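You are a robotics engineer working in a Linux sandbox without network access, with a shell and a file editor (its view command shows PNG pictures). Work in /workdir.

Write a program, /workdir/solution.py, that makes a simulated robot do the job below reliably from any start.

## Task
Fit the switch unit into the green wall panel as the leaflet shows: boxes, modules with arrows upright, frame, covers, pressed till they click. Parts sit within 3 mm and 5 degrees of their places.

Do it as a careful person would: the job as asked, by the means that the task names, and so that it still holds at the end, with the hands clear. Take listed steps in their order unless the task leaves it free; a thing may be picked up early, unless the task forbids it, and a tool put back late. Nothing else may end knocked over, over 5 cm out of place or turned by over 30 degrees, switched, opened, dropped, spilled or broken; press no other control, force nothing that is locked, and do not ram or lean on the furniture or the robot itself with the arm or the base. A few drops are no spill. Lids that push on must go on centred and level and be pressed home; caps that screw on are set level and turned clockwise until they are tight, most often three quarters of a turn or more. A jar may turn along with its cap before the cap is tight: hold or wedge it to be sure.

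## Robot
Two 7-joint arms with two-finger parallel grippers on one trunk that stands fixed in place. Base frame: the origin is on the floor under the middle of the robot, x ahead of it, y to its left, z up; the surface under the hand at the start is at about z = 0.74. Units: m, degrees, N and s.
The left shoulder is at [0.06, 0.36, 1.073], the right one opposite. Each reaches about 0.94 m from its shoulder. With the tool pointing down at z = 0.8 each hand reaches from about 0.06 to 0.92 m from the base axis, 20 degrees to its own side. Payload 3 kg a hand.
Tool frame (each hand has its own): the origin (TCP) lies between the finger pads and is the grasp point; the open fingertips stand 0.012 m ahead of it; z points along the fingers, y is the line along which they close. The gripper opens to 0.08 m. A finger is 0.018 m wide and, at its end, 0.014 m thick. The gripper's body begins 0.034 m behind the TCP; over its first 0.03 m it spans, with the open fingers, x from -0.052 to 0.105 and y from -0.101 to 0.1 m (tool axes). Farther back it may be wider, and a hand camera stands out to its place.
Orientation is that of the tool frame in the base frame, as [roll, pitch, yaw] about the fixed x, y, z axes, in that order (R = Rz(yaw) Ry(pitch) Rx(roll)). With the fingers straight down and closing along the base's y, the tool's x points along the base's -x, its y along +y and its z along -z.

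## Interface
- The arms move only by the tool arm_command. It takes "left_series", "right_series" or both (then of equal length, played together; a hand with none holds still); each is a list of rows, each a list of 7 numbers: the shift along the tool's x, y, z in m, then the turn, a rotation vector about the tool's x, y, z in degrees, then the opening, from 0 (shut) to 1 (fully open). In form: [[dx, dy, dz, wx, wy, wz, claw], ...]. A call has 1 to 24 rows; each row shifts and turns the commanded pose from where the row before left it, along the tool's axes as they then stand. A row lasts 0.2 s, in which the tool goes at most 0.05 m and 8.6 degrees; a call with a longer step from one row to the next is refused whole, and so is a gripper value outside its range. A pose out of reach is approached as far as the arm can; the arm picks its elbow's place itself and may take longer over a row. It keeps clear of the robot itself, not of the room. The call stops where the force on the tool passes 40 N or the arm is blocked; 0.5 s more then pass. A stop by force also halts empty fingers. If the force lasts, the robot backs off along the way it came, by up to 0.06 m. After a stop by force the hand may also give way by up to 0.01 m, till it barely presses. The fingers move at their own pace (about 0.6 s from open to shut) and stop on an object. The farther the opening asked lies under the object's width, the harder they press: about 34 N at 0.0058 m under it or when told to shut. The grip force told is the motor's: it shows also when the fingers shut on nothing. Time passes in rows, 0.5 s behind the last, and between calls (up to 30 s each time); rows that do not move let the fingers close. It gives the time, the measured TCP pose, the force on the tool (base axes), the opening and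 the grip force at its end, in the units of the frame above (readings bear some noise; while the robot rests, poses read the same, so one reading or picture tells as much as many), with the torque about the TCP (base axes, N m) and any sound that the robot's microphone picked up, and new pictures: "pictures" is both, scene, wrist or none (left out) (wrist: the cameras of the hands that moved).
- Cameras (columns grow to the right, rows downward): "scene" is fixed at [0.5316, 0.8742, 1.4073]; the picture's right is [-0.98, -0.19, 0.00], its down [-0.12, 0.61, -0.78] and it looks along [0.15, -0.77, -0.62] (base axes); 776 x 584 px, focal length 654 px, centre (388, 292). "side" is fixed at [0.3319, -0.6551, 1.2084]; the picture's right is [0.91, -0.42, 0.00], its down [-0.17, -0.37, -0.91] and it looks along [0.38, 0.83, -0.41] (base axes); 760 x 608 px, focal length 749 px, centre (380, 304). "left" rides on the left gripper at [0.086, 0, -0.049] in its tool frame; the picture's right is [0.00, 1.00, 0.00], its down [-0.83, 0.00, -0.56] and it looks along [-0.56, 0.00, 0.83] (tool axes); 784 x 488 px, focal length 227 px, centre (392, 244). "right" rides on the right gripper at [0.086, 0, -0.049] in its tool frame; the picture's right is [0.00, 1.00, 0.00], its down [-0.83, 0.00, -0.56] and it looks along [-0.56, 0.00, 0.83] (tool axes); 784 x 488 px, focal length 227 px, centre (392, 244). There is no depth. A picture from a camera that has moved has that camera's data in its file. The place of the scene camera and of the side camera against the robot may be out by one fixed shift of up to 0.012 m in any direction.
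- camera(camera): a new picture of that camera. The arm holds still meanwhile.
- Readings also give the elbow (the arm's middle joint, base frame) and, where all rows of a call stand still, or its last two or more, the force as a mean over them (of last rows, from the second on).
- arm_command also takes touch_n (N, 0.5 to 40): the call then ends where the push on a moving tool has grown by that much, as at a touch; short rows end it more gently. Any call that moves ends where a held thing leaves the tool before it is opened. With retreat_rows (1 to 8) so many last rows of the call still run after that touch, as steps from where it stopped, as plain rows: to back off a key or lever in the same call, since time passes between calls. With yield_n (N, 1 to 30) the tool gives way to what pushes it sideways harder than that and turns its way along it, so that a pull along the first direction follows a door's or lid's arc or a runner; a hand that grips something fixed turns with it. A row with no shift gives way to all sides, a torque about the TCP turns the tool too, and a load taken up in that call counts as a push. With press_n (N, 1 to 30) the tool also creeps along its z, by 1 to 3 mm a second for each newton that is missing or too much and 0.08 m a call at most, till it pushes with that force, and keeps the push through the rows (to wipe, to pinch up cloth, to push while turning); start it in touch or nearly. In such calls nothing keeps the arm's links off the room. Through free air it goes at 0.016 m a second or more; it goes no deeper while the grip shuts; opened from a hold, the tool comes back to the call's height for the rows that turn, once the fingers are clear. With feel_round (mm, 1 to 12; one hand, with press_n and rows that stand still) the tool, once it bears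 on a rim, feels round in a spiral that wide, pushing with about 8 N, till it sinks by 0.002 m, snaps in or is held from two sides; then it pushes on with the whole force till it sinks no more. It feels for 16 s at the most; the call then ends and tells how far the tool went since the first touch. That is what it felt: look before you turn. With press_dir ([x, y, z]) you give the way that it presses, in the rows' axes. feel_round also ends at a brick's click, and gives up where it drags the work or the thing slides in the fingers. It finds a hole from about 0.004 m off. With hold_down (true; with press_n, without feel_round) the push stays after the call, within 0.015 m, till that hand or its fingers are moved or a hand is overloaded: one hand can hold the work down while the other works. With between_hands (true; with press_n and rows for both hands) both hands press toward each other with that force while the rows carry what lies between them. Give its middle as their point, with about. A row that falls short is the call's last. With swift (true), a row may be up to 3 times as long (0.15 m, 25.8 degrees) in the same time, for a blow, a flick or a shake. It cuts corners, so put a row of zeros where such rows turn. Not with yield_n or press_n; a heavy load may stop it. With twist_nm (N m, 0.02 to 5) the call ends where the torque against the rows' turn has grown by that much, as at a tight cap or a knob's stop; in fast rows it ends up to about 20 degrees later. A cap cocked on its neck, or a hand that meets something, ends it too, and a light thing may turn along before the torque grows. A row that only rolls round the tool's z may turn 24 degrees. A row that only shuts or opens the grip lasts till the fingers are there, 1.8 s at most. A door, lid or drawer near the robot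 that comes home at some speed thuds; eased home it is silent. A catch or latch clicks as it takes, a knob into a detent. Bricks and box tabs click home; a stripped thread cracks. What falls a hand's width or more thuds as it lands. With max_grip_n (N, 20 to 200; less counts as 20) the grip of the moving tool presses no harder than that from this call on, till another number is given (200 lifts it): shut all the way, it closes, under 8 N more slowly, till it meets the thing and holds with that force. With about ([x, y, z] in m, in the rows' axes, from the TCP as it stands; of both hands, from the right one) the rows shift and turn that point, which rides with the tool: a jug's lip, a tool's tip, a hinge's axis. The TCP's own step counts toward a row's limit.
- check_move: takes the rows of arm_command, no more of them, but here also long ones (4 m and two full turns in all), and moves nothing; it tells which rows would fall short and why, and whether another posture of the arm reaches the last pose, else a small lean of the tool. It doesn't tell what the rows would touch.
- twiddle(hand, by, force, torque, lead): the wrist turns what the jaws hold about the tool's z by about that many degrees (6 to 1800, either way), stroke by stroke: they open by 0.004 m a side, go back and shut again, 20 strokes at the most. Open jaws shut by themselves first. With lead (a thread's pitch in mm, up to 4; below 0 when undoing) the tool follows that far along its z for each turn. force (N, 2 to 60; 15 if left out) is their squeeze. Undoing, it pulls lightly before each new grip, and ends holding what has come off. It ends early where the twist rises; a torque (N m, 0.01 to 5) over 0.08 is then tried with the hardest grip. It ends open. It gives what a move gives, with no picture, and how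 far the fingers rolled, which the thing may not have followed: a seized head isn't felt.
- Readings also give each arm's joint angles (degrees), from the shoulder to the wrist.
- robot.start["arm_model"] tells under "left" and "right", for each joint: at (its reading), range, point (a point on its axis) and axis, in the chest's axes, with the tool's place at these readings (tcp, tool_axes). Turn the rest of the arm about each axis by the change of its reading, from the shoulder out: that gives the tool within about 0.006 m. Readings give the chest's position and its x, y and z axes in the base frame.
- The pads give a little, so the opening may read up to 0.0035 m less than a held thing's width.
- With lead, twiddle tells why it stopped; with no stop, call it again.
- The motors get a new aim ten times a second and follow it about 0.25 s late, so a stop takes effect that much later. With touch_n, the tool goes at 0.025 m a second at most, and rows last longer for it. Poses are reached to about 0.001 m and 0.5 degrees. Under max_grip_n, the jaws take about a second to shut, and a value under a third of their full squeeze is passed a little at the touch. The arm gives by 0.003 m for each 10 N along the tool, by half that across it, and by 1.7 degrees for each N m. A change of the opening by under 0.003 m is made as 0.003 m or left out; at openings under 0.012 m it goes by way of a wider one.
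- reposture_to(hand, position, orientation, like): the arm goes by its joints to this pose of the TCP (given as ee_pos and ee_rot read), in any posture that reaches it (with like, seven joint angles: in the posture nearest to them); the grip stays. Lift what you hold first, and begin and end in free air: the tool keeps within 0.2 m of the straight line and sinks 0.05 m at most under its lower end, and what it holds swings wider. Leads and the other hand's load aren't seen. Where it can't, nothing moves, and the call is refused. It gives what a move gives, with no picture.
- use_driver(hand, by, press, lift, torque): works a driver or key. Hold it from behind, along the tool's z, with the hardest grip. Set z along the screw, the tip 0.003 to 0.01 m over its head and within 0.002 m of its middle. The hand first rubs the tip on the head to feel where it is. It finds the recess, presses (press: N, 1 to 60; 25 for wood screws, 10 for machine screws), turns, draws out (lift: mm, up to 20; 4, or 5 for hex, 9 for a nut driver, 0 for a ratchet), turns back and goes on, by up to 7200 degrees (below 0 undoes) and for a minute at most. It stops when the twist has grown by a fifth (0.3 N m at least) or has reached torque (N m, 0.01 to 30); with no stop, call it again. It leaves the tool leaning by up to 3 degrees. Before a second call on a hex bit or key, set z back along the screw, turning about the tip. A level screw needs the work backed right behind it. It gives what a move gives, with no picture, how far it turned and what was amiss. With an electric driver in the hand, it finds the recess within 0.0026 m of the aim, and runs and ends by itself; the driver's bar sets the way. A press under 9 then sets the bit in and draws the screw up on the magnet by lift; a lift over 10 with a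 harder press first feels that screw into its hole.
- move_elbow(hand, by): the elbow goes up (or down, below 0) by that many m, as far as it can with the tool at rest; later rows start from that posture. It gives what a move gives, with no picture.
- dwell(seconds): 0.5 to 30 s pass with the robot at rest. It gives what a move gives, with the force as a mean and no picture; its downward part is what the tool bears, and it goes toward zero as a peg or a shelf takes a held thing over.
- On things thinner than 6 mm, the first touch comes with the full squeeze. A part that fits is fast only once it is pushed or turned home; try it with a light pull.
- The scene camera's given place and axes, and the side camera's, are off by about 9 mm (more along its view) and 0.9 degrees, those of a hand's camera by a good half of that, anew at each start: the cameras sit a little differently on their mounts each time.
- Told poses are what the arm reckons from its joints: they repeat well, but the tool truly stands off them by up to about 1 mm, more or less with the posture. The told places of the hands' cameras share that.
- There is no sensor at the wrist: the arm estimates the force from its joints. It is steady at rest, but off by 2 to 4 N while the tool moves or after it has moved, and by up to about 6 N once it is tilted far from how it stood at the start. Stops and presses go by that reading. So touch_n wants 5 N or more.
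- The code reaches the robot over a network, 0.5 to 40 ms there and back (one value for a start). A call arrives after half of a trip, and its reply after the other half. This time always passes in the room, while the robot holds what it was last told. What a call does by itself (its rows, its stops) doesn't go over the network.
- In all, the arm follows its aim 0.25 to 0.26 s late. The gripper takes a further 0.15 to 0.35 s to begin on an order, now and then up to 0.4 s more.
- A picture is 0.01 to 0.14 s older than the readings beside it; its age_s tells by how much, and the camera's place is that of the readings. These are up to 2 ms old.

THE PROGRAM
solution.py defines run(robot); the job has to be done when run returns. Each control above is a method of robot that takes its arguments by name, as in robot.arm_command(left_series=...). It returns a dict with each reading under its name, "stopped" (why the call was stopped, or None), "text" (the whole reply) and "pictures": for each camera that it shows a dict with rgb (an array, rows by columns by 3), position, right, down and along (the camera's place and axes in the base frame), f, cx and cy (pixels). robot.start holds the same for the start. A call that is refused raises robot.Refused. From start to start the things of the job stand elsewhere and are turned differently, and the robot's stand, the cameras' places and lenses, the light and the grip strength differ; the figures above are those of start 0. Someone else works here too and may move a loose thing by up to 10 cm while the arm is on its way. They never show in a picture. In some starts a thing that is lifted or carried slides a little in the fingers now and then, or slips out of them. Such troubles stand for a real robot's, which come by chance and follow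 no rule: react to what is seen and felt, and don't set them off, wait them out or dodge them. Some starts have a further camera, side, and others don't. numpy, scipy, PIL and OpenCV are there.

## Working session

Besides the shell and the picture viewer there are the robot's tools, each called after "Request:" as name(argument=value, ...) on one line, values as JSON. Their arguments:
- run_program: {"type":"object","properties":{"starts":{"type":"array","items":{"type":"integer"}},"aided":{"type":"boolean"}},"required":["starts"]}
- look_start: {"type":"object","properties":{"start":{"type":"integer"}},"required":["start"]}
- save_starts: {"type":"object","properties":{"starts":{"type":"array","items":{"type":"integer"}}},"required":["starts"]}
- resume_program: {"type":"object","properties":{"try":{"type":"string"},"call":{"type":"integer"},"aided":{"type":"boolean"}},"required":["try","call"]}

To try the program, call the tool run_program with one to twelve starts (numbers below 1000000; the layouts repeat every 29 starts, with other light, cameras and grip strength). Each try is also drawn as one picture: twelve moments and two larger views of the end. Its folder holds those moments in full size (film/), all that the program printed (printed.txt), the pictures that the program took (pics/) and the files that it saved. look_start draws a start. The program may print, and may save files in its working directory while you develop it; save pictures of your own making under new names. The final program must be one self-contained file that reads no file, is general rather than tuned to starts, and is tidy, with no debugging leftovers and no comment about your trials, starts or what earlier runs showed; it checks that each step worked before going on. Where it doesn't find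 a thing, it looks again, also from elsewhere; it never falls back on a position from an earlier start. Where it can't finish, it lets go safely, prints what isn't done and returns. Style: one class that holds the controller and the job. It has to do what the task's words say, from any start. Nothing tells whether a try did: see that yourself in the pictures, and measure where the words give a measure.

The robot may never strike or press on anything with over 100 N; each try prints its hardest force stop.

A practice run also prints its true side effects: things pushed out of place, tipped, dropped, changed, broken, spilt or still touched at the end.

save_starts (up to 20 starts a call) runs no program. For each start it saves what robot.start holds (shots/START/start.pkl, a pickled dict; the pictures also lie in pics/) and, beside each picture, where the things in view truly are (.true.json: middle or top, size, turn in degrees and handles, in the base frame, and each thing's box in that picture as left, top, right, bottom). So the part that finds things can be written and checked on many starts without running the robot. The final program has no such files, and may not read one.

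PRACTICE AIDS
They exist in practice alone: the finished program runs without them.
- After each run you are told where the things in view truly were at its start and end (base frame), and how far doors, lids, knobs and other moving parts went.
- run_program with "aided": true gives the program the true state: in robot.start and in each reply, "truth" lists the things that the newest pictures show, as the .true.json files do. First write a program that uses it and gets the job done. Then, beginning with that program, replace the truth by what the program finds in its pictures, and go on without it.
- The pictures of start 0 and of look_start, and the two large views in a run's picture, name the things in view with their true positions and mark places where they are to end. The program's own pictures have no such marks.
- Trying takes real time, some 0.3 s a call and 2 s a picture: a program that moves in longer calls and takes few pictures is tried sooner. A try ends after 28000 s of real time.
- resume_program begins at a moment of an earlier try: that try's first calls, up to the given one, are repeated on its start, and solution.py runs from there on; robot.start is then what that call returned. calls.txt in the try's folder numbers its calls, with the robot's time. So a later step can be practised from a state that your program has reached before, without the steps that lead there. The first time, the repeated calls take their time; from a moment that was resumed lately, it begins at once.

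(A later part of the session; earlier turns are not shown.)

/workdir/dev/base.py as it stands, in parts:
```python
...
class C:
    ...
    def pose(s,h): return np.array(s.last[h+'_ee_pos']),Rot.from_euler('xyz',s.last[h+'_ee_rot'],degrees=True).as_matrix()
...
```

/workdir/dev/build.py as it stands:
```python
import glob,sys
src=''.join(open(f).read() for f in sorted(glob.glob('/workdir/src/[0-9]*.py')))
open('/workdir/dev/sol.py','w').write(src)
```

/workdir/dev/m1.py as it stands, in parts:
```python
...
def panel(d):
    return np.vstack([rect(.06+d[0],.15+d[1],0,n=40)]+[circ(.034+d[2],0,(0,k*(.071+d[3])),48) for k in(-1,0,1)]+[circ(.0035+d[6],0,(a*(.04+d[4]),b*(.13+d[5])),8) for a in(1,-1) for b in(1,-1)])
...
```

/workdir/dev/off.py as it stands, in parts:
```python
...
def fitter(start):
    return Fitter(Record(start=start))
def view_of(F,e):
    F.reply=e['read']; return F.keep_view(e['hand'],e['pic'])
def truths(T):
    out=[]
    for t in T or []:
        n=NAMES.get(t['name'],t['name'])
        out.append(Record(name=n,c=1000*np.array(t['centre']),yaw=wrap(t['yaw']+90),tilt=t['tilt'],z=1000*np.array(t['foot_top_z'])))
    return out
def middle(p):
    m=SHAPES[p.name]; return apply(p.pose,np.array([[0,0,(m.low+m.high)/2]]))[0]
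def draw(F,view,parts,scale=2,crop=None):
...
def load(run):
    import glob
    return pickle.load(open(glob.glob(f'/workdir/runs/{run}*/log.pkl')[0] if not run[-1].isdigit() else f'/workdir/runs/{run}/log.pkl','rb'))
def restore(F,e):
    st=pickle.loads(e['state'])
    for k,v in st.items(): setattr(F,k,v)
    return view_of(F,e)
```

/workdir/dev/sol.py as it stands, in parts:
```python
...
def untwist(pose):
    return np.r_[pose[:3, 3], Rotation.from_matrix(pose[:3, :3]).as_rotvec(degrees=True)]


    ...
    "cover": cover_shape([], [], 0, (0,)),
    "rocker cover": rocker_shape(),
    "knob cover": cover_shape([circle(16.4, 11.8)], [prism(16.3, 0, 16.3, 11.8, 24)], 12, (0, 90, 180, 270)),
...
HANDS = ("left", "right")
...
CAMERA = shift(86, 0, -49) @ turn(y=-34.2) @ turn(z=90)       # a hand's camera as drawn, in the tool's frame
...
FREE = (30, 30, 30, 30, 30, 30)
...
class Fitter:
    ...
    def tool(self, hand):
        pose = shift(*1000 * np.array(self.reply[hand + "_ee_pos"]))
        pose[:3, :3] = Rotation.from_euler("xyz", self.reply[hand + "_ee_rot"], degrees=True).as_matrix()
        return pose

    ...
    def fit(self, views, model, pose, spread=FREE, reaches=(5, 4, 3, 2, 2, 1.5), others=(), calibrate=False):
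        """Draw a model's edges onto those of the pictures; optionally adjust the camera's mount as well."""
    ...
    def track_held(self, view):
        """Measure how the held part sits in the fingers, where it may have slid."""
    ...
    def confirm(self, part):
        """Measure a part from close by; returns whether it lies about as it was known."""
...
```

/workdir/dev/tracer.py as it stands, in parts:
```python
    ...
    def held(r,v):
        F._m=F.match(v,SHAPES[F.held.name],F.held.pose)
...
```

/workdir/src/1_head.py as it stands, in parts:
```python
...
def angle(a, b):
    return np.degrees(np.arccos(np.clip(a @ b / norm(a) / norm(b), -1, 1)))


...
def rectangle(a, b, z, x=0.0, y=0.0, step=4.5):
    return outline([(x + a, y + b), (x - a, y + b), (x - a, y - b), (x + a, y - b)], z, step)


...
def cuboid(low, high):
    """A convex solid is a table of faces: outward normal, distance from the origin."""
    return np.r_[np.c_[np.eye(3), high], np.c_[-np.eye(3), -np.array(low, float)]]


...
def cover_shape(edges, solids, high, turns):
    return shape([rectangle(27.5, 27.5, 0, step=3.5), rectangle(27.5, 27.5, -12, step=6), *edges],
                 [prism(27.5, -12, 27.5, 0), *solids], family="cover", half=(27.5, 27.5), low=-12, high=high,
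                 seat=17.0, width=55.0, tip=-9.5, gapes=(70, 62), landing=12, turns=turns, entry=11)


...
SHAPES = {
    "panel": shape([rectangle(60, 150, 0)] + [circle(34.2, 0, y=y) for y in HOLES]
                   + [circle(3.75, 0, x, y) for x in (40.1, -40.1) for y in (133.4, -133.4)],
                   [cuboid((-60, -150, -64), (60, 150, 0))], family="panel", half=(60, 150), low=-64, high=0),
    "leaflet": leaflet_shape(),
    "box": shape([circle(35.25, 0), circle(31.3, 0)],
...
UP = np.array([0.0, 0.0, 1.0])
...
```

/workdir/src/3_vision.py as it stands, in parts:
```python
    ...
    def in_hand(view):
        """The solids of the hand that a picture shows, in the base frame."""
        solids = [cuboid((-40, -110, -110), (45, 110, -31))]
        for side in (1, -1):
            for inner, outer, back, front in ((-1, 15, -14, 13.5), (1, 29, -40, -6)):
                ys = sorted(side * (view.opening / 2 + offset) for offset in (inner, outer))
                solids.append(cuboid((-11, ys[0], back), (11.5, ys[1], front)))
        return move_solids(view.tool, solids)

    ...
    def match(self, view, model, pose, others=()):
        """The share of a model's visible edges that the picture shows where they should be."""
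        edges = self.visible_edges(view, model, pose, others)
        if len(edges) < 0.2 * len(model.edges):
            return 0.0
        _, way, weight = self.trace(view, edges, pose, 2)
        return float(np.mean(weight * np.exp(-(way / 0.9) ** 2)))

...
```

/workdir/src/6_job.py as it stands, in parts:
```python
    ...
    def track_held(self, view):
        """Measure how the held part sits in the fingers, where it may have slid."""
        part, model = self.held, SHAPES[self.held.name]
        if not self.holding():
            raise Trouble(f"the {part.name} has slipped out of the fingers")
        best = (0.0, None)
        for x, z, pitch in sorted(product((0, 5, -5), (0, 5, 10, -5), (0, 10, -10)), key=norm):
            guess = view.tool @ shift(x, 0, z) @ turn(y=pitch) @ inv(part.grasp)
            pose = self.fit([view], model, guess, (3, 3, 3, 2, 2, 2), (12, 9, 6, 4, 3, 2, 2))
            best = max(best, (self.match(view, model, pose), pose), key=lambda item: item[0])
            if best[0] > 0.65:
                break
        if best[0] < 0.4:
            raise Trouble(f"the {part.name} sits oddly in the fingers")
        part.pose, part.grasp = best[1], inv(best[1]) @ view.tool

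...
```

View /tmp/a.png

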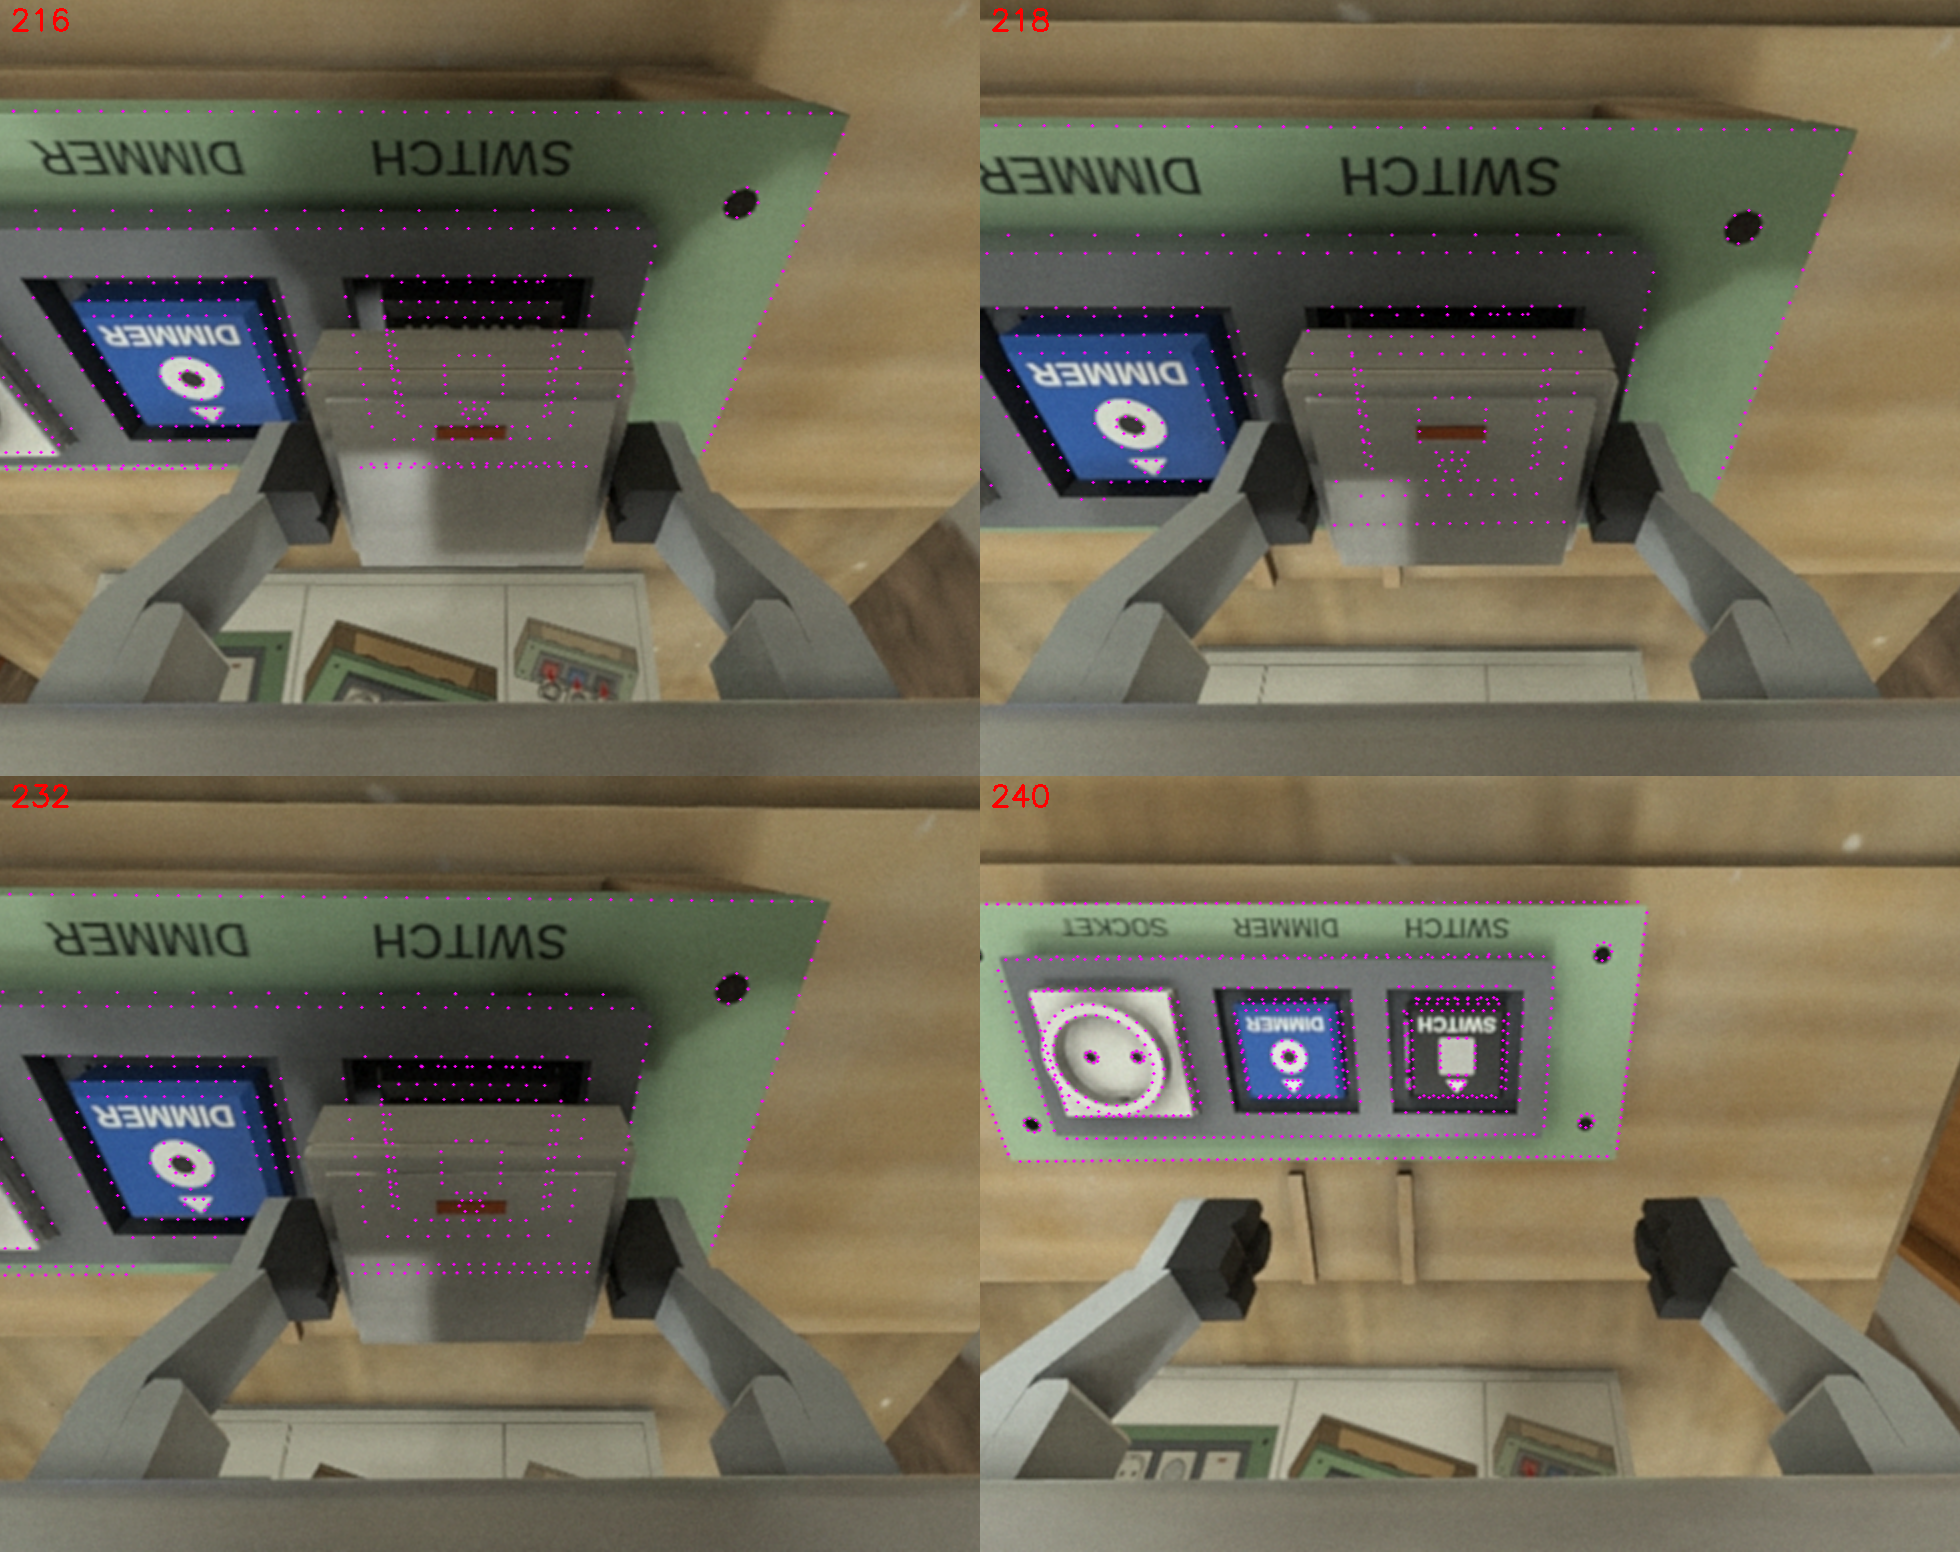

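```bash
cd /workdir/dev; cat > t11.py <<'E'
from off import *
L=load('010_start2')
st=pickle.load(open('../shots/2/start.pkl','rb'))
F=fitter(st)
ims=[]
for e in L:
    if e['call'] in (189,211,218,286):
        v=restore(F,e); F.hand=e['hand']
        if F.held:
            F.track_held(v); parts=[F.held]
            print(e['call'],untwist(inv(F.held.grasp)), [ (t.name,t.c,t.tilt,t.z) for t in truths(e['truth']) if t.name==F.held.name], middle(F.held), F.tool(F.hand)[:3,3])
        else:
            p=[p for p in F.loose if p.name=='rocker cover'][0]; F.view=v; print(F.confirm(p),p.pose[:3,3],[ (t.name,t.c,t.tilt,t.z) for t in truths(e['truth']) if t.name==p.name]); parts=[p]
        im=draw(F,v,parts,4,(280,200,500,400) if F.held else (280,130,500,330))
        cv2.putText(im,str(e['call']),(10,30),0,1,(0,0,255),2); ims.append(im)
cv2.imwrite('/tmp/a.png',np.vstack([np.hstack(ims[:2]),np.hstack(ims[2:4])]))
E
python3 t11.py
```

```text
189 [ -0.36   0.     2.82 179.76  -0.29   0.29] [('socket cover', array([599., -71., 845.]), 1, array([835., 854.]))] [599.79 -70.6  845.87] [600.1 -70.6 851.2]
True [772.39 321.91 764.26] [('rocker cover', array([772., 322., 761.]), 0, array([752., 769.]))]
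218 [  2.31  -0.16  -0.38  -0.78 173.87   1.03] [('rocker cover', array([601.,  71., 842.]), 6, array([830., 854.]))] [600.06  70.91 845.27] [602.3  71.1 847.9]
286 [  -0.07   -0.49    2.97  126.15 -126.53   -1.5 ] [('knob cover', array([601.,   0., 861.]), 1, array([848., 874.]))] [601.28  -0.44 860.63] [600.8  -0.5 863.6]
```

View /tmp/a.png

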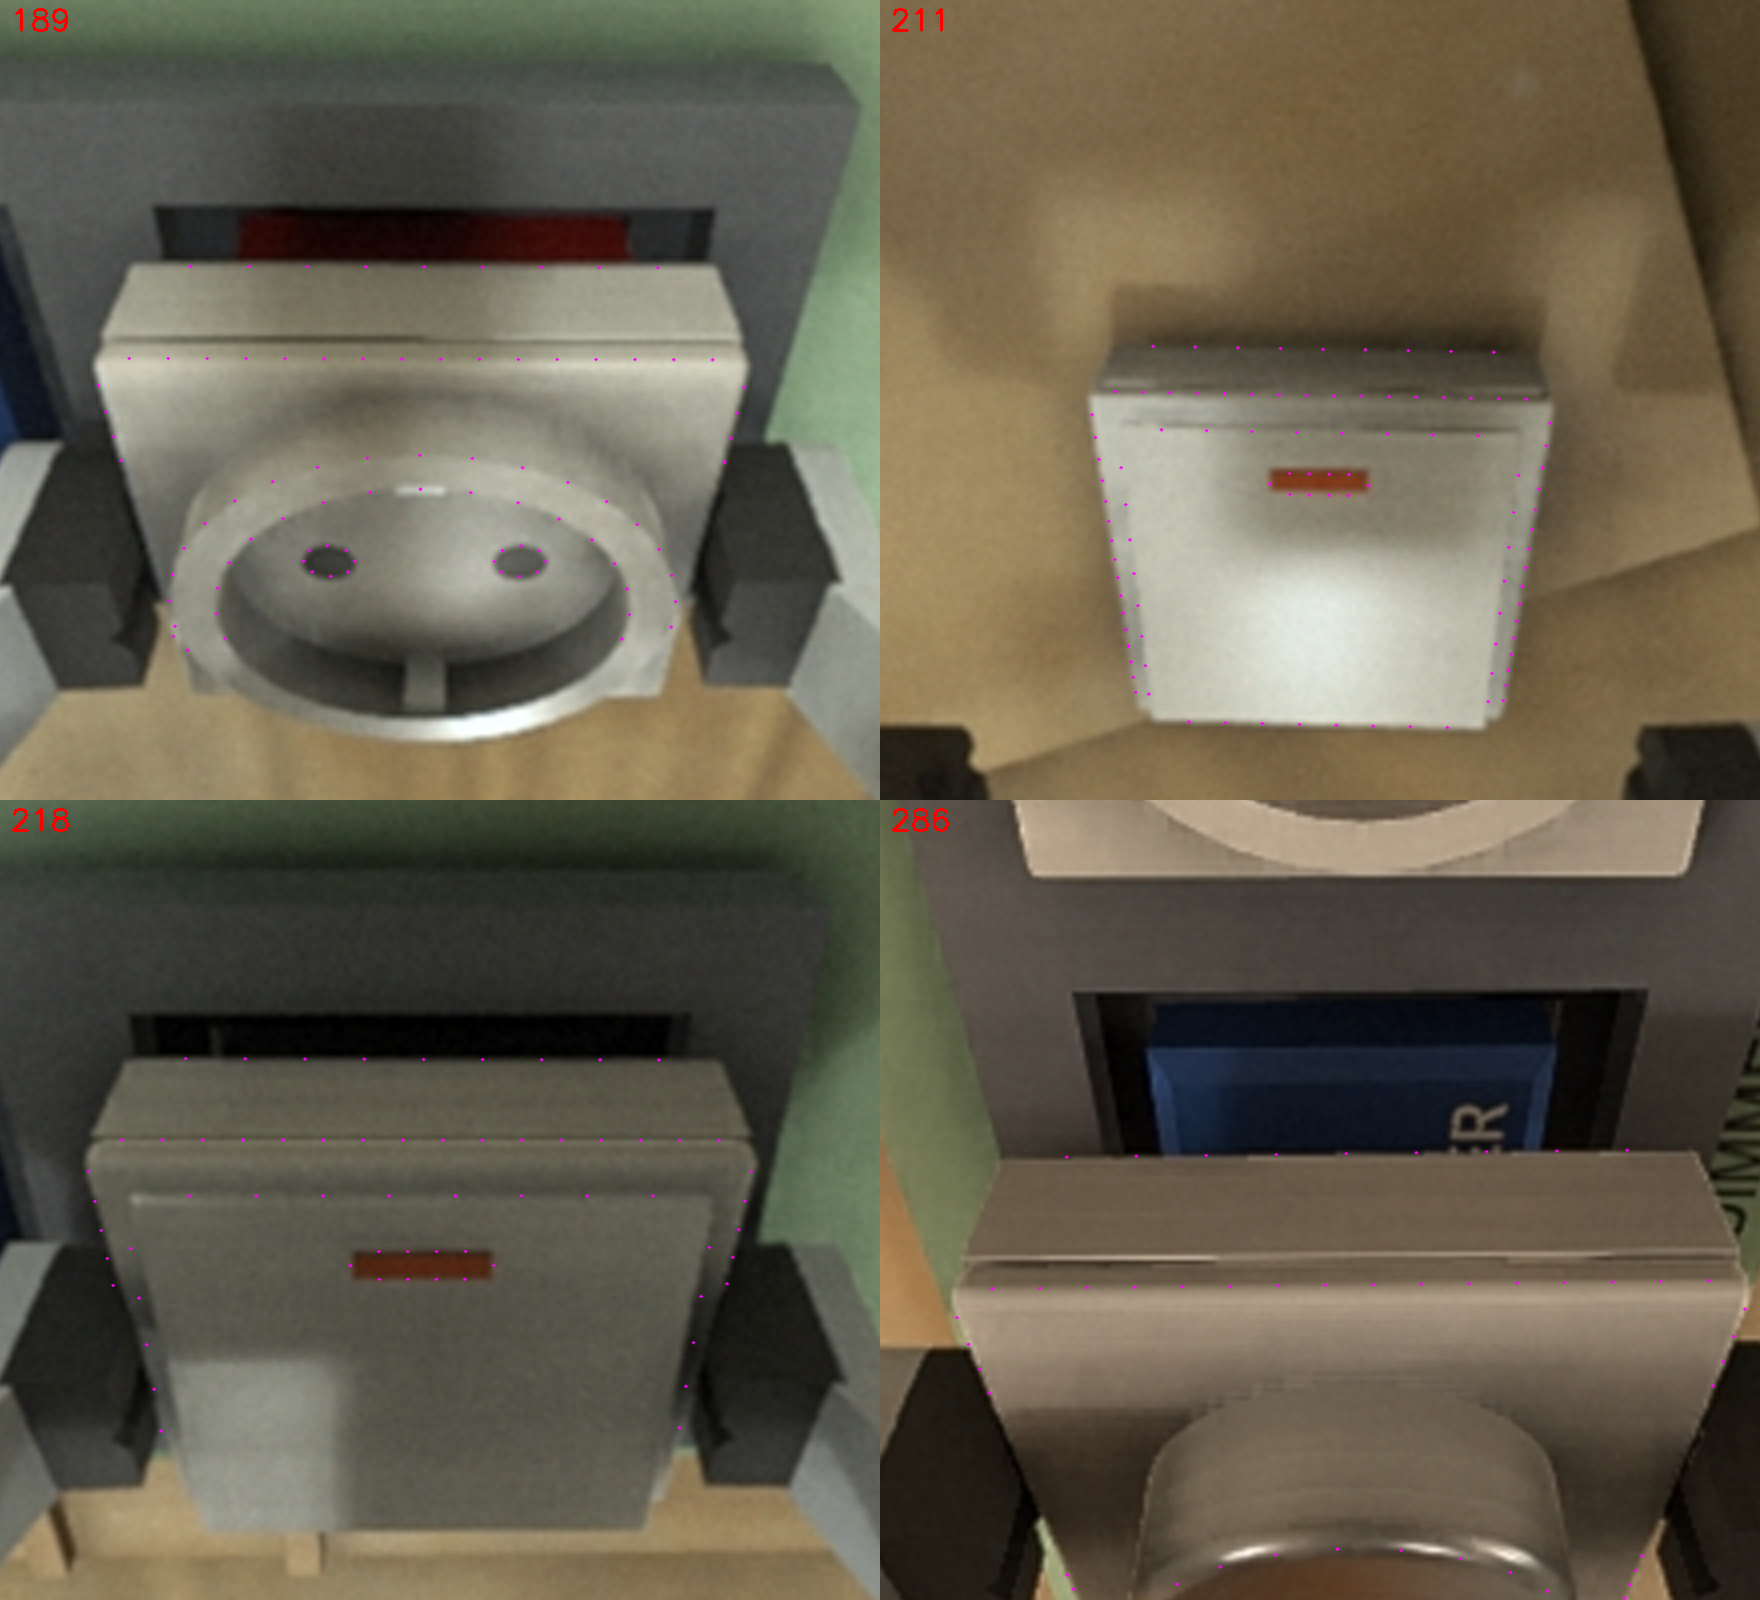

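```bash
cd /workdir; python3 - <<'E'
import re
def sub(f,a,b):
    s=open(f).read(); assert a in s,(f,a); open(f,'w').write(s.replace(a,b))
sub('src/3_vision.py','cuboid((-40, -110, -110), (45, 110, -31))','cuboid((-40, -110, -110), (34, 110, -33))')
sub('src/1_head.py','[rectangle(27.5, 27.5, 0, step=3.5), rectangle(27.5, 27.5, -12, step=6), *edges]','[rectangle(27.5, 27.5, z, step=step) for z, step in ((0, 4.5), (-2.2, 9), (-12, 4.5))] + edges')
E
cd dev; cat > t12.py <<'E'
from off import *
import sys
for run in sys.argv[1:]:
  L=load(run); st=pickle.load(open('../shots/%s/start.pkl'%run.split('start')[1],'rb')); F=fitter(st)
  prev=None
  for e in L:
    if e['tag']!='insert': prev=None; continue
    v=restore(F,e); F.hand=e['hand']
    if prev is not None: F.held.grasp=prev
    g0=F.held.grasp
    try: F.track_held(v)
    except Trouble as t: print(e['call'],t); continue
    prev=F.held.grasp
    T=[t for t in truths(e['truth']) if t.name==F.held.name]; T=min(T,key=lambda t:norm(t.c-middle(F.held))) if T else None
    print(e['call'],F.held.name.ljust(14),e['hand'][0],'m%.2f'%F.match(v,SHAPES[F.held.name],F.held.pose),'in tool',untwist(inv(F.held.grasp))[:3],'chg',untwist(inv(g0)@prev)[3:].round(1),'err',T and (middle(F.held)-T.c).round(1),'tilt %.1f'%angle(F.held.pose[:3,2],UP),T and T.tilt)
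E
python3 t12.py 010_start2
```

```text
27 box            l m0.84 in tool [ -0.34   0.07 -10.97] chg [-0.  -0.7 -0. ] err [ 0.5 -0.   0.1] tilt 0.5 0
28 box            l m0.65 in tool [  0.59   0.55 -12.  ] chg [ 1.2  0.4 -0. ] err [1.1 0.5 1.8] tilt 1.2 0
47 box            l m0.84 in tool [ 0.    0.04 -7.31] chg [ 0.1 -0.1  0. ] err [-0.5  0.1  0.8] tilt 0.2 0
48 box            l m0.86 in tool [-0.04  0.03 -7.31] chg [ 0. -0.  0.] err [-0.4 -0.7  0.7] tilt 0.6 0
67 box            l m0.84 in tool [ -0.18   0.02 -11.69] chg [ 0.1 -0.9 -0. ] err [0.3 0.1 0.2] tilt 0.9 1
68 box            l m0.86 in tool [ -0.12   0.07 -11.71] chg [-0. -0.  0.] err [-0.1  0.5  0.7] tilt 0.2 0
88 dimmer module  r m0.82 in tool [-0.48 -0.35 17.65] chg [ 0.2  0.3 -0.2] err [-0.   1.3 -1.2] tilt 0.3 1
89 dimmer module  r m0.70 in tool [ 1.14  0.07 16.72] chg [ 1.  -0.8  0.6] err [-0.8 -0.8 -0.4] tilt 1.8 0
90 dimmer module  r m0.72 in tool [ 0.52 -0.1  17.07] chg [-0.6  0.5 -0.3] err [-0.9  0.1 -0.8] tilt 0.3 2
91 dimmer module  r m0.70 in tool [ 1.17  0.08 16.71] chg [ 0.6 -0.5  0.3] err [-0.7 -0.9 -0.1] tilt 1.0 1
92 dimmer module  r m0.73 in tool [ 0.63 -0.08 17.01] chg [-0.5  0.4 -0.2] err [-1.  -0.6 -0.9] tilt 0.7 2
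94 dimmer module  r m0.79 in tool [-0.24 -0.34 17.49] chg [-0.5  0.4 -0.5] err [-0.4  0.7 -1.4] tilt 0.8 2
95 dimmer module  r m0.79 in tool [-0.3  -0.38 17.51] chg [-0.1  0.1 -0.3] err [-0.3  0.9 -1.2] tilt 0.3 1
111 switch module  r m0.73 in tool [ 0.   -0.38 13.37] chg [0.1 0.2 0.1] err [ 0.5 -0.4 -1.2] tilt 0.4 0
112 switch module  r m0.74 in tool [-0.11 -0.38 13.3 ] chg [-0.1  0.3 -0.1] err [-0.2 -0.3 -1.1] tilt 0.4 1
115 switch module  r m0.72 in tool [-0.03 -0.34 13.38] chg [ 0.2 -0.3  0.2] err [ 0.5 -0.5 -0.4] tilt 1.0 0
116 switch module  r m0.74 in tool [-0.1  -0.35 13.41] chg [ 0.   0.  -0.1] err [ 0.8 -0.5 -0.5] tilt 0.5 1
133 socket module  r m0.77 in tool [-0.02 -0.3  13.61] chg [ 0.2 -0.8  0.3] err [-0.1  0.5 -1. ] tilt 0.7 0
134 socket module  r m0.75 in tool [ 0.2  -0.4  13.48] chg [-0.2 -0.1 -0.2] err [-0.5  0.2 -0.6] tilt 0.2 1
135 socket module  r m0.75 in tool [ 0.2  -0.46 13.49] chg [-0.1 -0.  -0.2] err [ 0.2  0.1 -1. ] tilt 0.3 1
138 socket module  r m0.79 in tool [-0.12 -0.37 13.62] chg [0.2 0.3 0. ] err [-0.6  0.8 -1.3] tilt 0.3 1
153 the frame has slipped out of the fingers
166 frame          r m0.89 in tool [ -0.42 -35.98   5.77] chg [ 0.4 -0.1 -0.1] err [-0.5  0.9 -0.6] tilt 0.4 0
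167 frame          r m0.90 in tool [ -0.42 -35.96   5.77] chg [-0. -0. -0.] err [ 0.2  0.7 -0.5] tilt 0.6 1
180 socket cover   l m0.72 in tool [-0.23 -0.01  2.84] chg [ 0.2 -0.3  0.2] err [1.1 0.  0.8] tilt 0.1 0
181 socket cover   l m0.74 in tool [-0.2  -0.01  2.83] chg [-0.  -0.  -0.1] err [ 1.  -0.4  1.4] tilt 1.0 1
184 socket cover   l m0.72 in tool [-0.11 -0.02  2.81] chg [ 0.   0.1 -0.1] err [0.4 0.2 1.3] tilt 0.9 1
185 socket cover   l m0.72 in tool [-0.25  0.    2.85] chg [-0.1  0.1  0.1] err [ 0.5 -0.5  1. ] tilt 0.3 0
188 socket cover   l m0.72 in tool [-0.16 -0.    2.83] chg [-0.   0.1 -0.2] err [ 0.6 -0.5  1. ] tilt 0.3 0
189 socket cover   l m0.75 in tool [-0.16 -0.02  2.84] chg [0.1 0.  0.1] err [1.  0.4 0.9] tilt 0.8 1
216 rocker cover   l m0.65 in tool [ 0.66 -0.03  2.8 ] chg [-0.1  1.  -0.7] err [ 0.6 -0.4  0.2] tilt 1.3 0
217 rocker cover   l m0.66 in tool [0.44 0.01 2.91] chg [-0.1 -0.1  0.4] err [ 0.2  0.3 -0.2] tilt 3.6 5
218 rocker cover   l m0.63 in tool [0.67 0.03 2.75] chg [-0.4 -0.4 -0.1] err [ 0.   0.1 -0. ] tilt 5.4 6
221 rocker cover   l m0.66 in tool [0.87 0.   2.67] chg [0.5 0.3 0.2] err [ 0.6 -0.1 -0.4] tilt 5.1 6
222 rocker cover   l m0.65 in tool [ 0.92 -0.03  2.63] chg [-0.1 -0.1  0. ] err [ 0.4  0.1 -0.3] tilt 5.1 6
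223 rocker cover   l m0.65 in tool [ 0.82 -0.02  2.7 ] chg [0.1 0.1 0.1] err [-0.1 -0.4 -0.4] tilt 4.7 5
224 rocker cover   l m0.66 in tool [ 0.85 -0.05  2.62] chg [-0.2 -0.2 -0.1] err [-0.  -0.3  0.4] tilt 6.2 7
227 rocker cover   l m0.63 in tool [0.67 0.03 2.73] chg [-0.2  0.2  0.2] err [ 0.5 -0.6  0.2] tilt 5.8 6
228 rocker cover   l m0.60 in tool [ 0.89 -0.08  2.52] chg [-0.1 -0.3 -0.2] err [-0.3  0.1  0. ] tilt 7.8 8
229 rocker cover   l m0.62 in tool [ 1.51 -0.55  1.08] chg [-0.9  3.9 -1.1] err [ 0.4 -0.3  1.3] tilt 2.0 6
232 rocker cover   l m0.61 in tool [0.56 0.1  2.84] chg [ 1.  -2.9  1. ] err [ 0.7 -0.3 -0.6] tilt 4.6 6
233 rocker cover   l m0.61 in tool [0.59 0.07 2.84] chg [-0.1 -0.2  0. ] err [ 0.8  0.2 -0.5] tilt 5.7 7
286 knob cover     r m0.79 in tool [-0.18 -0.5   3.01] chg [ 0.3 -1.6  0.2] err [ 0.3 -0.3 -0.4] tilt 1.7 1
287 knob cover     r m0.80 in tool [-0.09 -0.46  2.94] chg [0.2 0.  0.2] err [-0.4 -0.2 -0.6] tilt 1.1 1
319 knob cover     r m0.77 in tool [ 0.55 -0.43  2.49] chg [-0.5 -1.2 -0.2] err [-0.2 -0.4 -0.9] tilt 1.1 1
320 knob cover     r m0.78 in tool [ 0.55 -0.42  2.47] chg [ 0.  -0.1 -0.1] err [-0.5 -0.1 -0.2] tilt 0.3 1
```

```bash
cd /workdir; python3 - <<'E'
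def sub(f,a,b):
    s=open(f).read(); assert a in s,(f,a); open(f,'w').write(s.replace(a,b))
sub('src/6_job.py','''            pose = self.fit([view], model, guess, (3, 3, 3, 2, 2, 2), (12, 9, 6, 4, 3, 2, 2))
            best = max(best, (self.match(view, model, pose), pose), key=lambda item: item[0])
            if best[0] > 0.65:
''','''            for reaches in ((3, 2, 2, 1.5), (6, 4, 3, 2, 2, 1.5), (12, 9, 6, 4, 3, 2, 1.5)):
                pose = self.fit([view], model, guess, (3, 3, 3, 1, 1, 1), reaches)
                best = max(best, (self.match(view, model, pose), pose), key=lambda item: item[0])
            if best[0] > 0.68:
''')
E
cd dev; time python3 t12.py 010_start2 | awk 'NR<14 || NR>30'; cat > t13.py <<'E'
from off import *
import sys
for run in ['009_start2','009_start3','009_start5','009_start9','009_start18','010_start2']:
  L=load(run); st=pickle.load(open('../shots/%s/start.pkl'%run.split('start')[1],'rb')); F=fitter(st)
  for hand in HANDS:
    es=[e for e in L if e['tag']=='calibrate' and e['hand']==hand][-5:]
    nxt=[e for e in L if e['tag']=='survey' and e['hand']==hand][0]
    restore(F,nxt); m0=F.mount[hand].copy(); p0=F.panel.pose.copy(); F.fitted=[]
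    views=[view_of(F,e) for e in es]
    T=[t for e in L for t in truths(e['truth']) if t.name=='panel']
    for spread in (FREE,(30,30,30,.02,.02,30)):
        F.mount[hand]=m0.copy()
        p=F.fit(views,SHAPES['panel'],p0,spread,(3,2,2,1.5,1.5),calibrate=True)
        print(run,hand[0],'panel',untwist(p)-np.r_[T[0].c[:2],816,0,0,0] if T else untwist(p),'mount',untwist(inv(CAMERA)@F.mount[hand]),np.round([F.match(v,SHAPES['panel'],p) for v in views],2))
E
python3 t13.py
```

```text
27 box            l m0.84 in tool [ -0.38   0.07 -10.95] chg [-0.  -0.7 -0. ] err [ 0.5 -0.1  0.1] tilt 0.5 0
28 box            l m0.85 in tool [ -0.34   0.08 -10.96] chg [-0. -0.  0.] err [-0.1  0.3  0.8] tilt 0.5 0
47 box            l m0.84 in tool [-0.    0.04 -7.31] chg [ 0.1 -0.1 -0. ] err [-0.5  0.1  0.8] tilt 0.2 0
48 box            l m0.86 in tool [-0.05  0.02 -7.3 ] chg [ 0. -0.  0.] err [-0.4 -0.7  0.7] tilt 0.5 0
67 box            l m0.83 in tool [ -0.26   0.01 -11.66] chg [ 0.1 -0.8 -0. ] err [0.2 0.  0.2] tilt 0.8 1
68 box            l m0.86 in tool [ -0.14   0.07 -11.7 ] chg [-0.  -0.1  0. ] err [-0.2  0.5  0.7] tilt 0.2 0
88 dimmer module  r m0.82 in tool [-0.47 -0.36 17.66] chg [ 0.2  0.3 -0.3] err [-0.   1.3 -1.2] tilt 0.3 1
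89 dimmer module  r m0.80 in tool [-0.36 -0.4  17.59] chg [-0.1 -0.1 -0. ] err [-0.1  0.8 -1.3] tilt 0.7 0
90 dimmer module  r m0.80 in tool [-0.32 -0.4  17.57] chg [-0.  -0.  -0.1] err [-0.5  1.  -1.3] tilt 0.8 2
91 dimmer module  r m0.80 in tool [-0.37 -0.41 17.6 ] chg [-0.  0.  0.] err [-0.1  0.7 -1. ] tilt 0.6 1
92 dimmer module  r m0.81 in tool [-0.37 -0.42 17.6 ] chg [-0. -0. -0.] err [-0.5  0.4 -1.5] tilt 1.5 2
94 dimmer module  r m0.81 in tool [-0.48 -0.34 17.62] chg [0.1 0.2 0.1] err [-0.4  1.  -1.5] tilt 0.9 2
95 dimmer module  r m0.81 in tool [-0.52 -0.36 17.64] chg [0.  0.1 0. ] err [-0.4  1.1 -1.3] tilt 0.3 1
216 rocker cover   l m0.68 in tool [0.6  0.01 2.8 ] chg [-0.2  0.8 -0.3] err [ 0.7 -0.4  0.2] tilt 1.0 0
217 rocker cover   l m0.66 in tool [ 0.53 -0.01  2.84] chg [0.  0.1 0.1] err [ 0.1  0.3 -0.1] tilt 3.6 5
218 rocker cover   l m0.67 in tool [ 0.46 -0.05  2.95] chg [-0.2  0.1 -0. ] err [ 0.3  0.1 -0.2] tilt 4.9 6
221 rocker cover   l m0.68 in tool [0.68 0.02 2.8 ] chg [ 0.2 -0.1  0.1] err [ 0.8 -0.  -0.6] tilt 5.0 6
222 rocker cover   l m0.69 in tool [ 0.67 -0.03  2.8 ] chg [ 0. -0.  0.] err [ 0.7  0.1 -0.5] tilt 5.0 6
223 rocker cover   l m0.69 in tool [ 0.53 -0.02  2.92] chg [ 0.   0.1 -0. ] err [ 0.1 -0.4 -0.6] tilt 4.6 5
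224 rocker cover   l m0.69 in tool [ 0.63 -0.06  2.81] chg [-0.1 -0.2 -0.1] err [ 0.2 -0.3  0.2] tilt 6.0 7
227 rocker cover   l m0.64 in tool [0.68 0.02 2.72] chg [-0.  -0.   0.1] err [ 0.5 -0.5  0.2] tilt 5.9 6
228 rocker cover   l m0.60 in tool [ 0.63 -0.09  2.74] chg [-0.2  0.  -0.2] err [-0.   0.1 -0.2] tilt 7.5 8
229 rocker cover   l m0.62 in tool [0.45 0.04 2.92] chg [0.1 0.2 0.1] err [ 1.   0.4 -0.6] tilt 5.3 6
232 rocker cover   l m0.63 in tool [0.57 0.06 2.85] chg [ 0.   0.5 -0.2] err [ 0.7 -0.3 -0.6] tilt 4.7 6
233 rocker cover   l m0.62 in tool [0.51 0.03 2.9 ] chg [-0.2  0.1  0. ] err [ 0.9  0.2 -0.5] tilt 5.7 7
286 knob cover     r m0.79 in tool [-0.27 -0.49  3.04] chg [ 0.2 -1.5  0.1] err [ 0.3 -0.2 -0.4] tilt 1.6 1
287 knob cover     r m0.80 in tool [-0.09 -0.45  2.94] chg [ 0.2 -0.1  0.2] err [-0.4 -0.2 -0.6] tilt 1.1 1
319 knob cover     r m0.77 in tool [ 0.45 -0.45  2.53] chg [-0.5 -1.1 -0.1] err [-0.1 -0.3 -0.9] tilt 1.0 1
320 knob cover     r m0.79 in tool [ 0.52 -0.43  2.5 ] chg [-0.1 -0.2 -0.1] err [-0.5 -0.1 -0.2] tilt 0.2 1
real	0m7.956s
user	0m7.908s
sys	0m0.175s
Traceback (most recent call last):
  File "/workdir/dev/t13.py", line 13, in <module>
    p=F.fit(views,SHAPES['panel'],p0,spread,(3,2,2,1.5,1.5),calibrate=True)
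  File "/workdir/dev/sol.py", line 474, in fit
    hand, first = views[0].hand, pose
                  ~~~~~^^^
IndexError: list index out of range
```

```bash
cd /workdir/dev; python3 - <<'E'
from off import *
for run in ['009_start2','010_start2']:
    L=load(run); print([(e['tag'],e['hand'][0],e['call']) for e in L][:22], L[0].keys())
E
```

```text
[('cal', 'r', 1), ('cal', 'r', 3), ('cal', 'r', 4), ('cal', 'r', 5), ('cal', 'r', 6), ('cal', 'r', 7), ('survey', 'r', 8), ('survey', 'r', 9), ('cal', 'l', 10), ('cal', 'l', 12), ('cal', 'l', 13), ('cal', 'l', 14), ('cal', 'l', 15), ('cal', 'l', 16), ('survey', 'l', 17), ('survey', 'l', 18)] dict_keys(['tag', 'call', 'hand', 'pic', 'truth', 'read', 'state'])
[('calibrate', 'r', 1), ('calibrate', 'r', 3), ('calibrate', 'r', 4), ('calibrate', 'r', 5), ('calibrate', 'r', 6), ('calibrate', 'r', 7), ('survey', 'r', 8), ('survey', 'r', 10), ('calibrate', 'l', 11), ('calibrate', 'l', 14), ('calibrate', 'l', 15), ('calibrate', 'l', 16), ('calibrate', 'l', 17), ('calibrate', 'l', 18), ('survey', 'l', 19), ('survey', 'l', 21), ('fetch', 'l', 22), ('insert', 'l', 27), ('insert', 'l', 28), ('release', 'l', 32), ('press', 'l', 40), ('fetch', 'l', 42)] dict_keys(['tag', 'call', 'hand', 'pic', 'truth', 'read', 'state'])
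```

```bash
cd /workdir/dev; cat > t13.py <<'E'
from off import *
import sys
for run in ['009_start2','009_start3','009_start5','009_start9','009_start18','010_start2']:
  L=load(run); st=pickle.load(open('../shots/%s/start.pkl'%run.split('start')[1],'rb')); F=fitter(st)
  for hand in HANDS:
    es=[e for e in L if e['tag'].startswith('cal') and e['hand']==hand][-5:]
    nxt=[e for e in L if e['tag']=='survey' and e['hand']==hand][0]
    restore(F,nxt); m0=F.mount[hand].copy(); p0=F.panel.pose.copy(); F.fitted=[]
    views=[view_of(F,e) for e in es]
    T=[t for e in L for t in truths(e['truth']) if t.name=='panel']
    for spread in (FREE,(30,30,30,.01,.01,30)):
        F.mount[hand]=m0.copy()
        p=F.fit(views,SHAPES['panel'],p0,spread,(3,2,2,1.5,1.5),calibrate=True)
        print(run,hand[0],'panel',untwist(p)-np.r_[T[0].c[:2],816,0,0,0] if T else untwist(p),'mount',untwist(inv(CAMERA)@F.mount[hand]),np.round([F.match(v,SHAPES['panel'],p) for v in views],2))
E
python3 t13.py
```

```text
009_start2 l panel [ 0.26 -0.11  1.02 -0.05 -0.05  0.18] mount [ 1.95  4.77  0.59  0.25  0.32 -0.12] [0.93 0.92 0.93 0.93 0.92]
009_start2 l panel [ 0.28 -0.15  0.95 -0.   -0.    0.11] mount [ 1.95  4.81  0.65  0.27  0.32 -0.04] [0.93 0.92 0.92 0.93 0.91]
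009_start2 r panel [-0.54 -0.15 -0.5   0.08  0.17 -0.09] mount [-1.65 -0.99 13.6   0.2  -0.14  0.45] [0.96 0.96 0.95 0.92 0.95]
009_start2 r panel [-0.56 -0.07 -0.44  0.    0.    0.05] mount [-1.67 -0.95 13.52  0.2  -0.13  0.3 ] [0.95 0.95 0.95 0.91 0.94]
009_start3 l panel [-0.12  0.19 -0.38 -0.1  -0.09  0.38] mount [-0.87 -1.76  4.16 -0.27 -0.2  -0.35] [0.96 0.97 0.94 0.92 0.94]
009_start3 l panel [-0.1   0.09 -0.48 -0.   -0.    0.23] mount [-0.84 -1.67  4.26 -0.24 -0.22 -0.17] [0.96 0.97 0.94 0.91 0.92]
009_start3 r panel [-0.05 -0.71  0.97  0.01 -0.15 -0.37] mount [-1.78 -0.11  6.74 -0.1   0.15  0.45] [0.88 0.87 0.87 0.84 0.88]
009_start3 r panel [-0.02 -0.69  0.82 -0.   -0.   -0.37] mount [-1.77 -0.11  6.88 -0.09  0.15  0.45] [0.88 0.86 0.87 0.84 0.88]
009_start5 l panel [-0.55 -0.33  0.3  -0.01  0.07  0.07] mount [ 0.97  3.5  11.98 -0.   -0.06 -0.01] [0.93 0.95 0.95 0.95 0.93]
009_start5 l panel [-0.57 -0.34  0.33 -0.    0.    0.06] mount [ 0.97  3.5  11.94 -0.   -0.06  0.  ] [0.93 0.95 0.96 0.95 0.93]
009_start5 r panel [-0.12 -0.32  0.04  0.03 -0.06 -0.29] mount [ 1.57 -3.9   4.69  0.24 -0.18  0.3 ] [0.9  0.89 0.9  0.91 0.89]
009_start5 r panel [-0.11 -0.3  -0.01  0.   -0.   -0.26] mount [ 1.57 -3.88  4.75  0.25 -0.18  0.27] [0.9  0.89 0.89 0.91 0.89]
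009_start9 l panel [ 0.11  0.38  0.7  -0.01 -0.06  0.02] mount [-1.01 -5.43 -0.55 -0.13 -0.09 -0.33] [0.97 0.95 0.95 0.94 0.95]
009_start9 l panel [ 0.13  0.37  0.66 -0.   -0.    0.02] mount [-1.   -5.42 -0.51 -0.12 -0.09 -0.32] [0.97 0.95 0.95 0.94 0.95]
009_start9 r panel [ 1.03 -0.8   1.36  0.03 -0.11 -0.13] mount [-0.7  -0.86 -5.14  0.37 -0.23  0.5 ] [0.96 0.97 0.95 0.91 0.93]
009_start9 r panel [ 1.06 -0.77  1.1   0.   -0.   -0.15] mount [-0.7  -0.85 -4.88  0.4  -0.23  0.51] [0.96 0.97 0.95 0.9  0.92]
009_start18 l panel [-0.21  0.07  0.17  0.03  0.11 -0.11] mount [ 0.16  3.8   6.61 -0.27  0.2  -0.07] [0.96 0.97 0.95 0.94 0.94]
009_start18 l panel [-0.23  0.11  0.26  0.    0.   -0.05] mount [ 0.17  3.76  6.51 -0.29  0.2  -0.13] [0.96 0.97 0.95 0.94 0.94]
009_start18 r panel [ 0.09 -0.06  1.69  0.13 -0.16 -0.54] mount [ 0.23 -0.4   7.37  0.14 -0.64  0.07] [0.94 0.94 0.93 0.95 0.93]
009_start18 r panel [ 0.14  0.07  1.5   0.   -0.   -0.4 ] mount [ 0.24 -0.29  7.54  0.19 -0.63 -0.09] [0.93 0.93 0.92 0.93 0.93]
010_start2 l panel [ 0.12  0.06  1.14 -0.   -0.09  0.26] mount [ 1.52  4.6   0.31  0.26  0.44 -0.19] [0.92 0.91 0.9  0.93 0.93]
010_start2 l panel [ 0.14  0.04  1.07 -0.   -0.    0.25] mount [ 1.53  4.62  0.39  0.27  0.44 -0.18] [0.92 0.91 0.9  0.92 0.92]
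010_start2 r panel [-0.57 -0.33 -0.82  0.11  0.05 -0.47] mount [-1.47 -1.05 13.63  0.2  -0.23  0.82] [0.94 0.94 0.9  0.92 0.92]
010_start2 r panel [-0.56 -0.22 -0.84  0.    0.   -0.35] mount [-1.46 -0.94 13.64  0.22 -0.22  0.69] [0.93 0.94 0.9  0.91 0.93]
```

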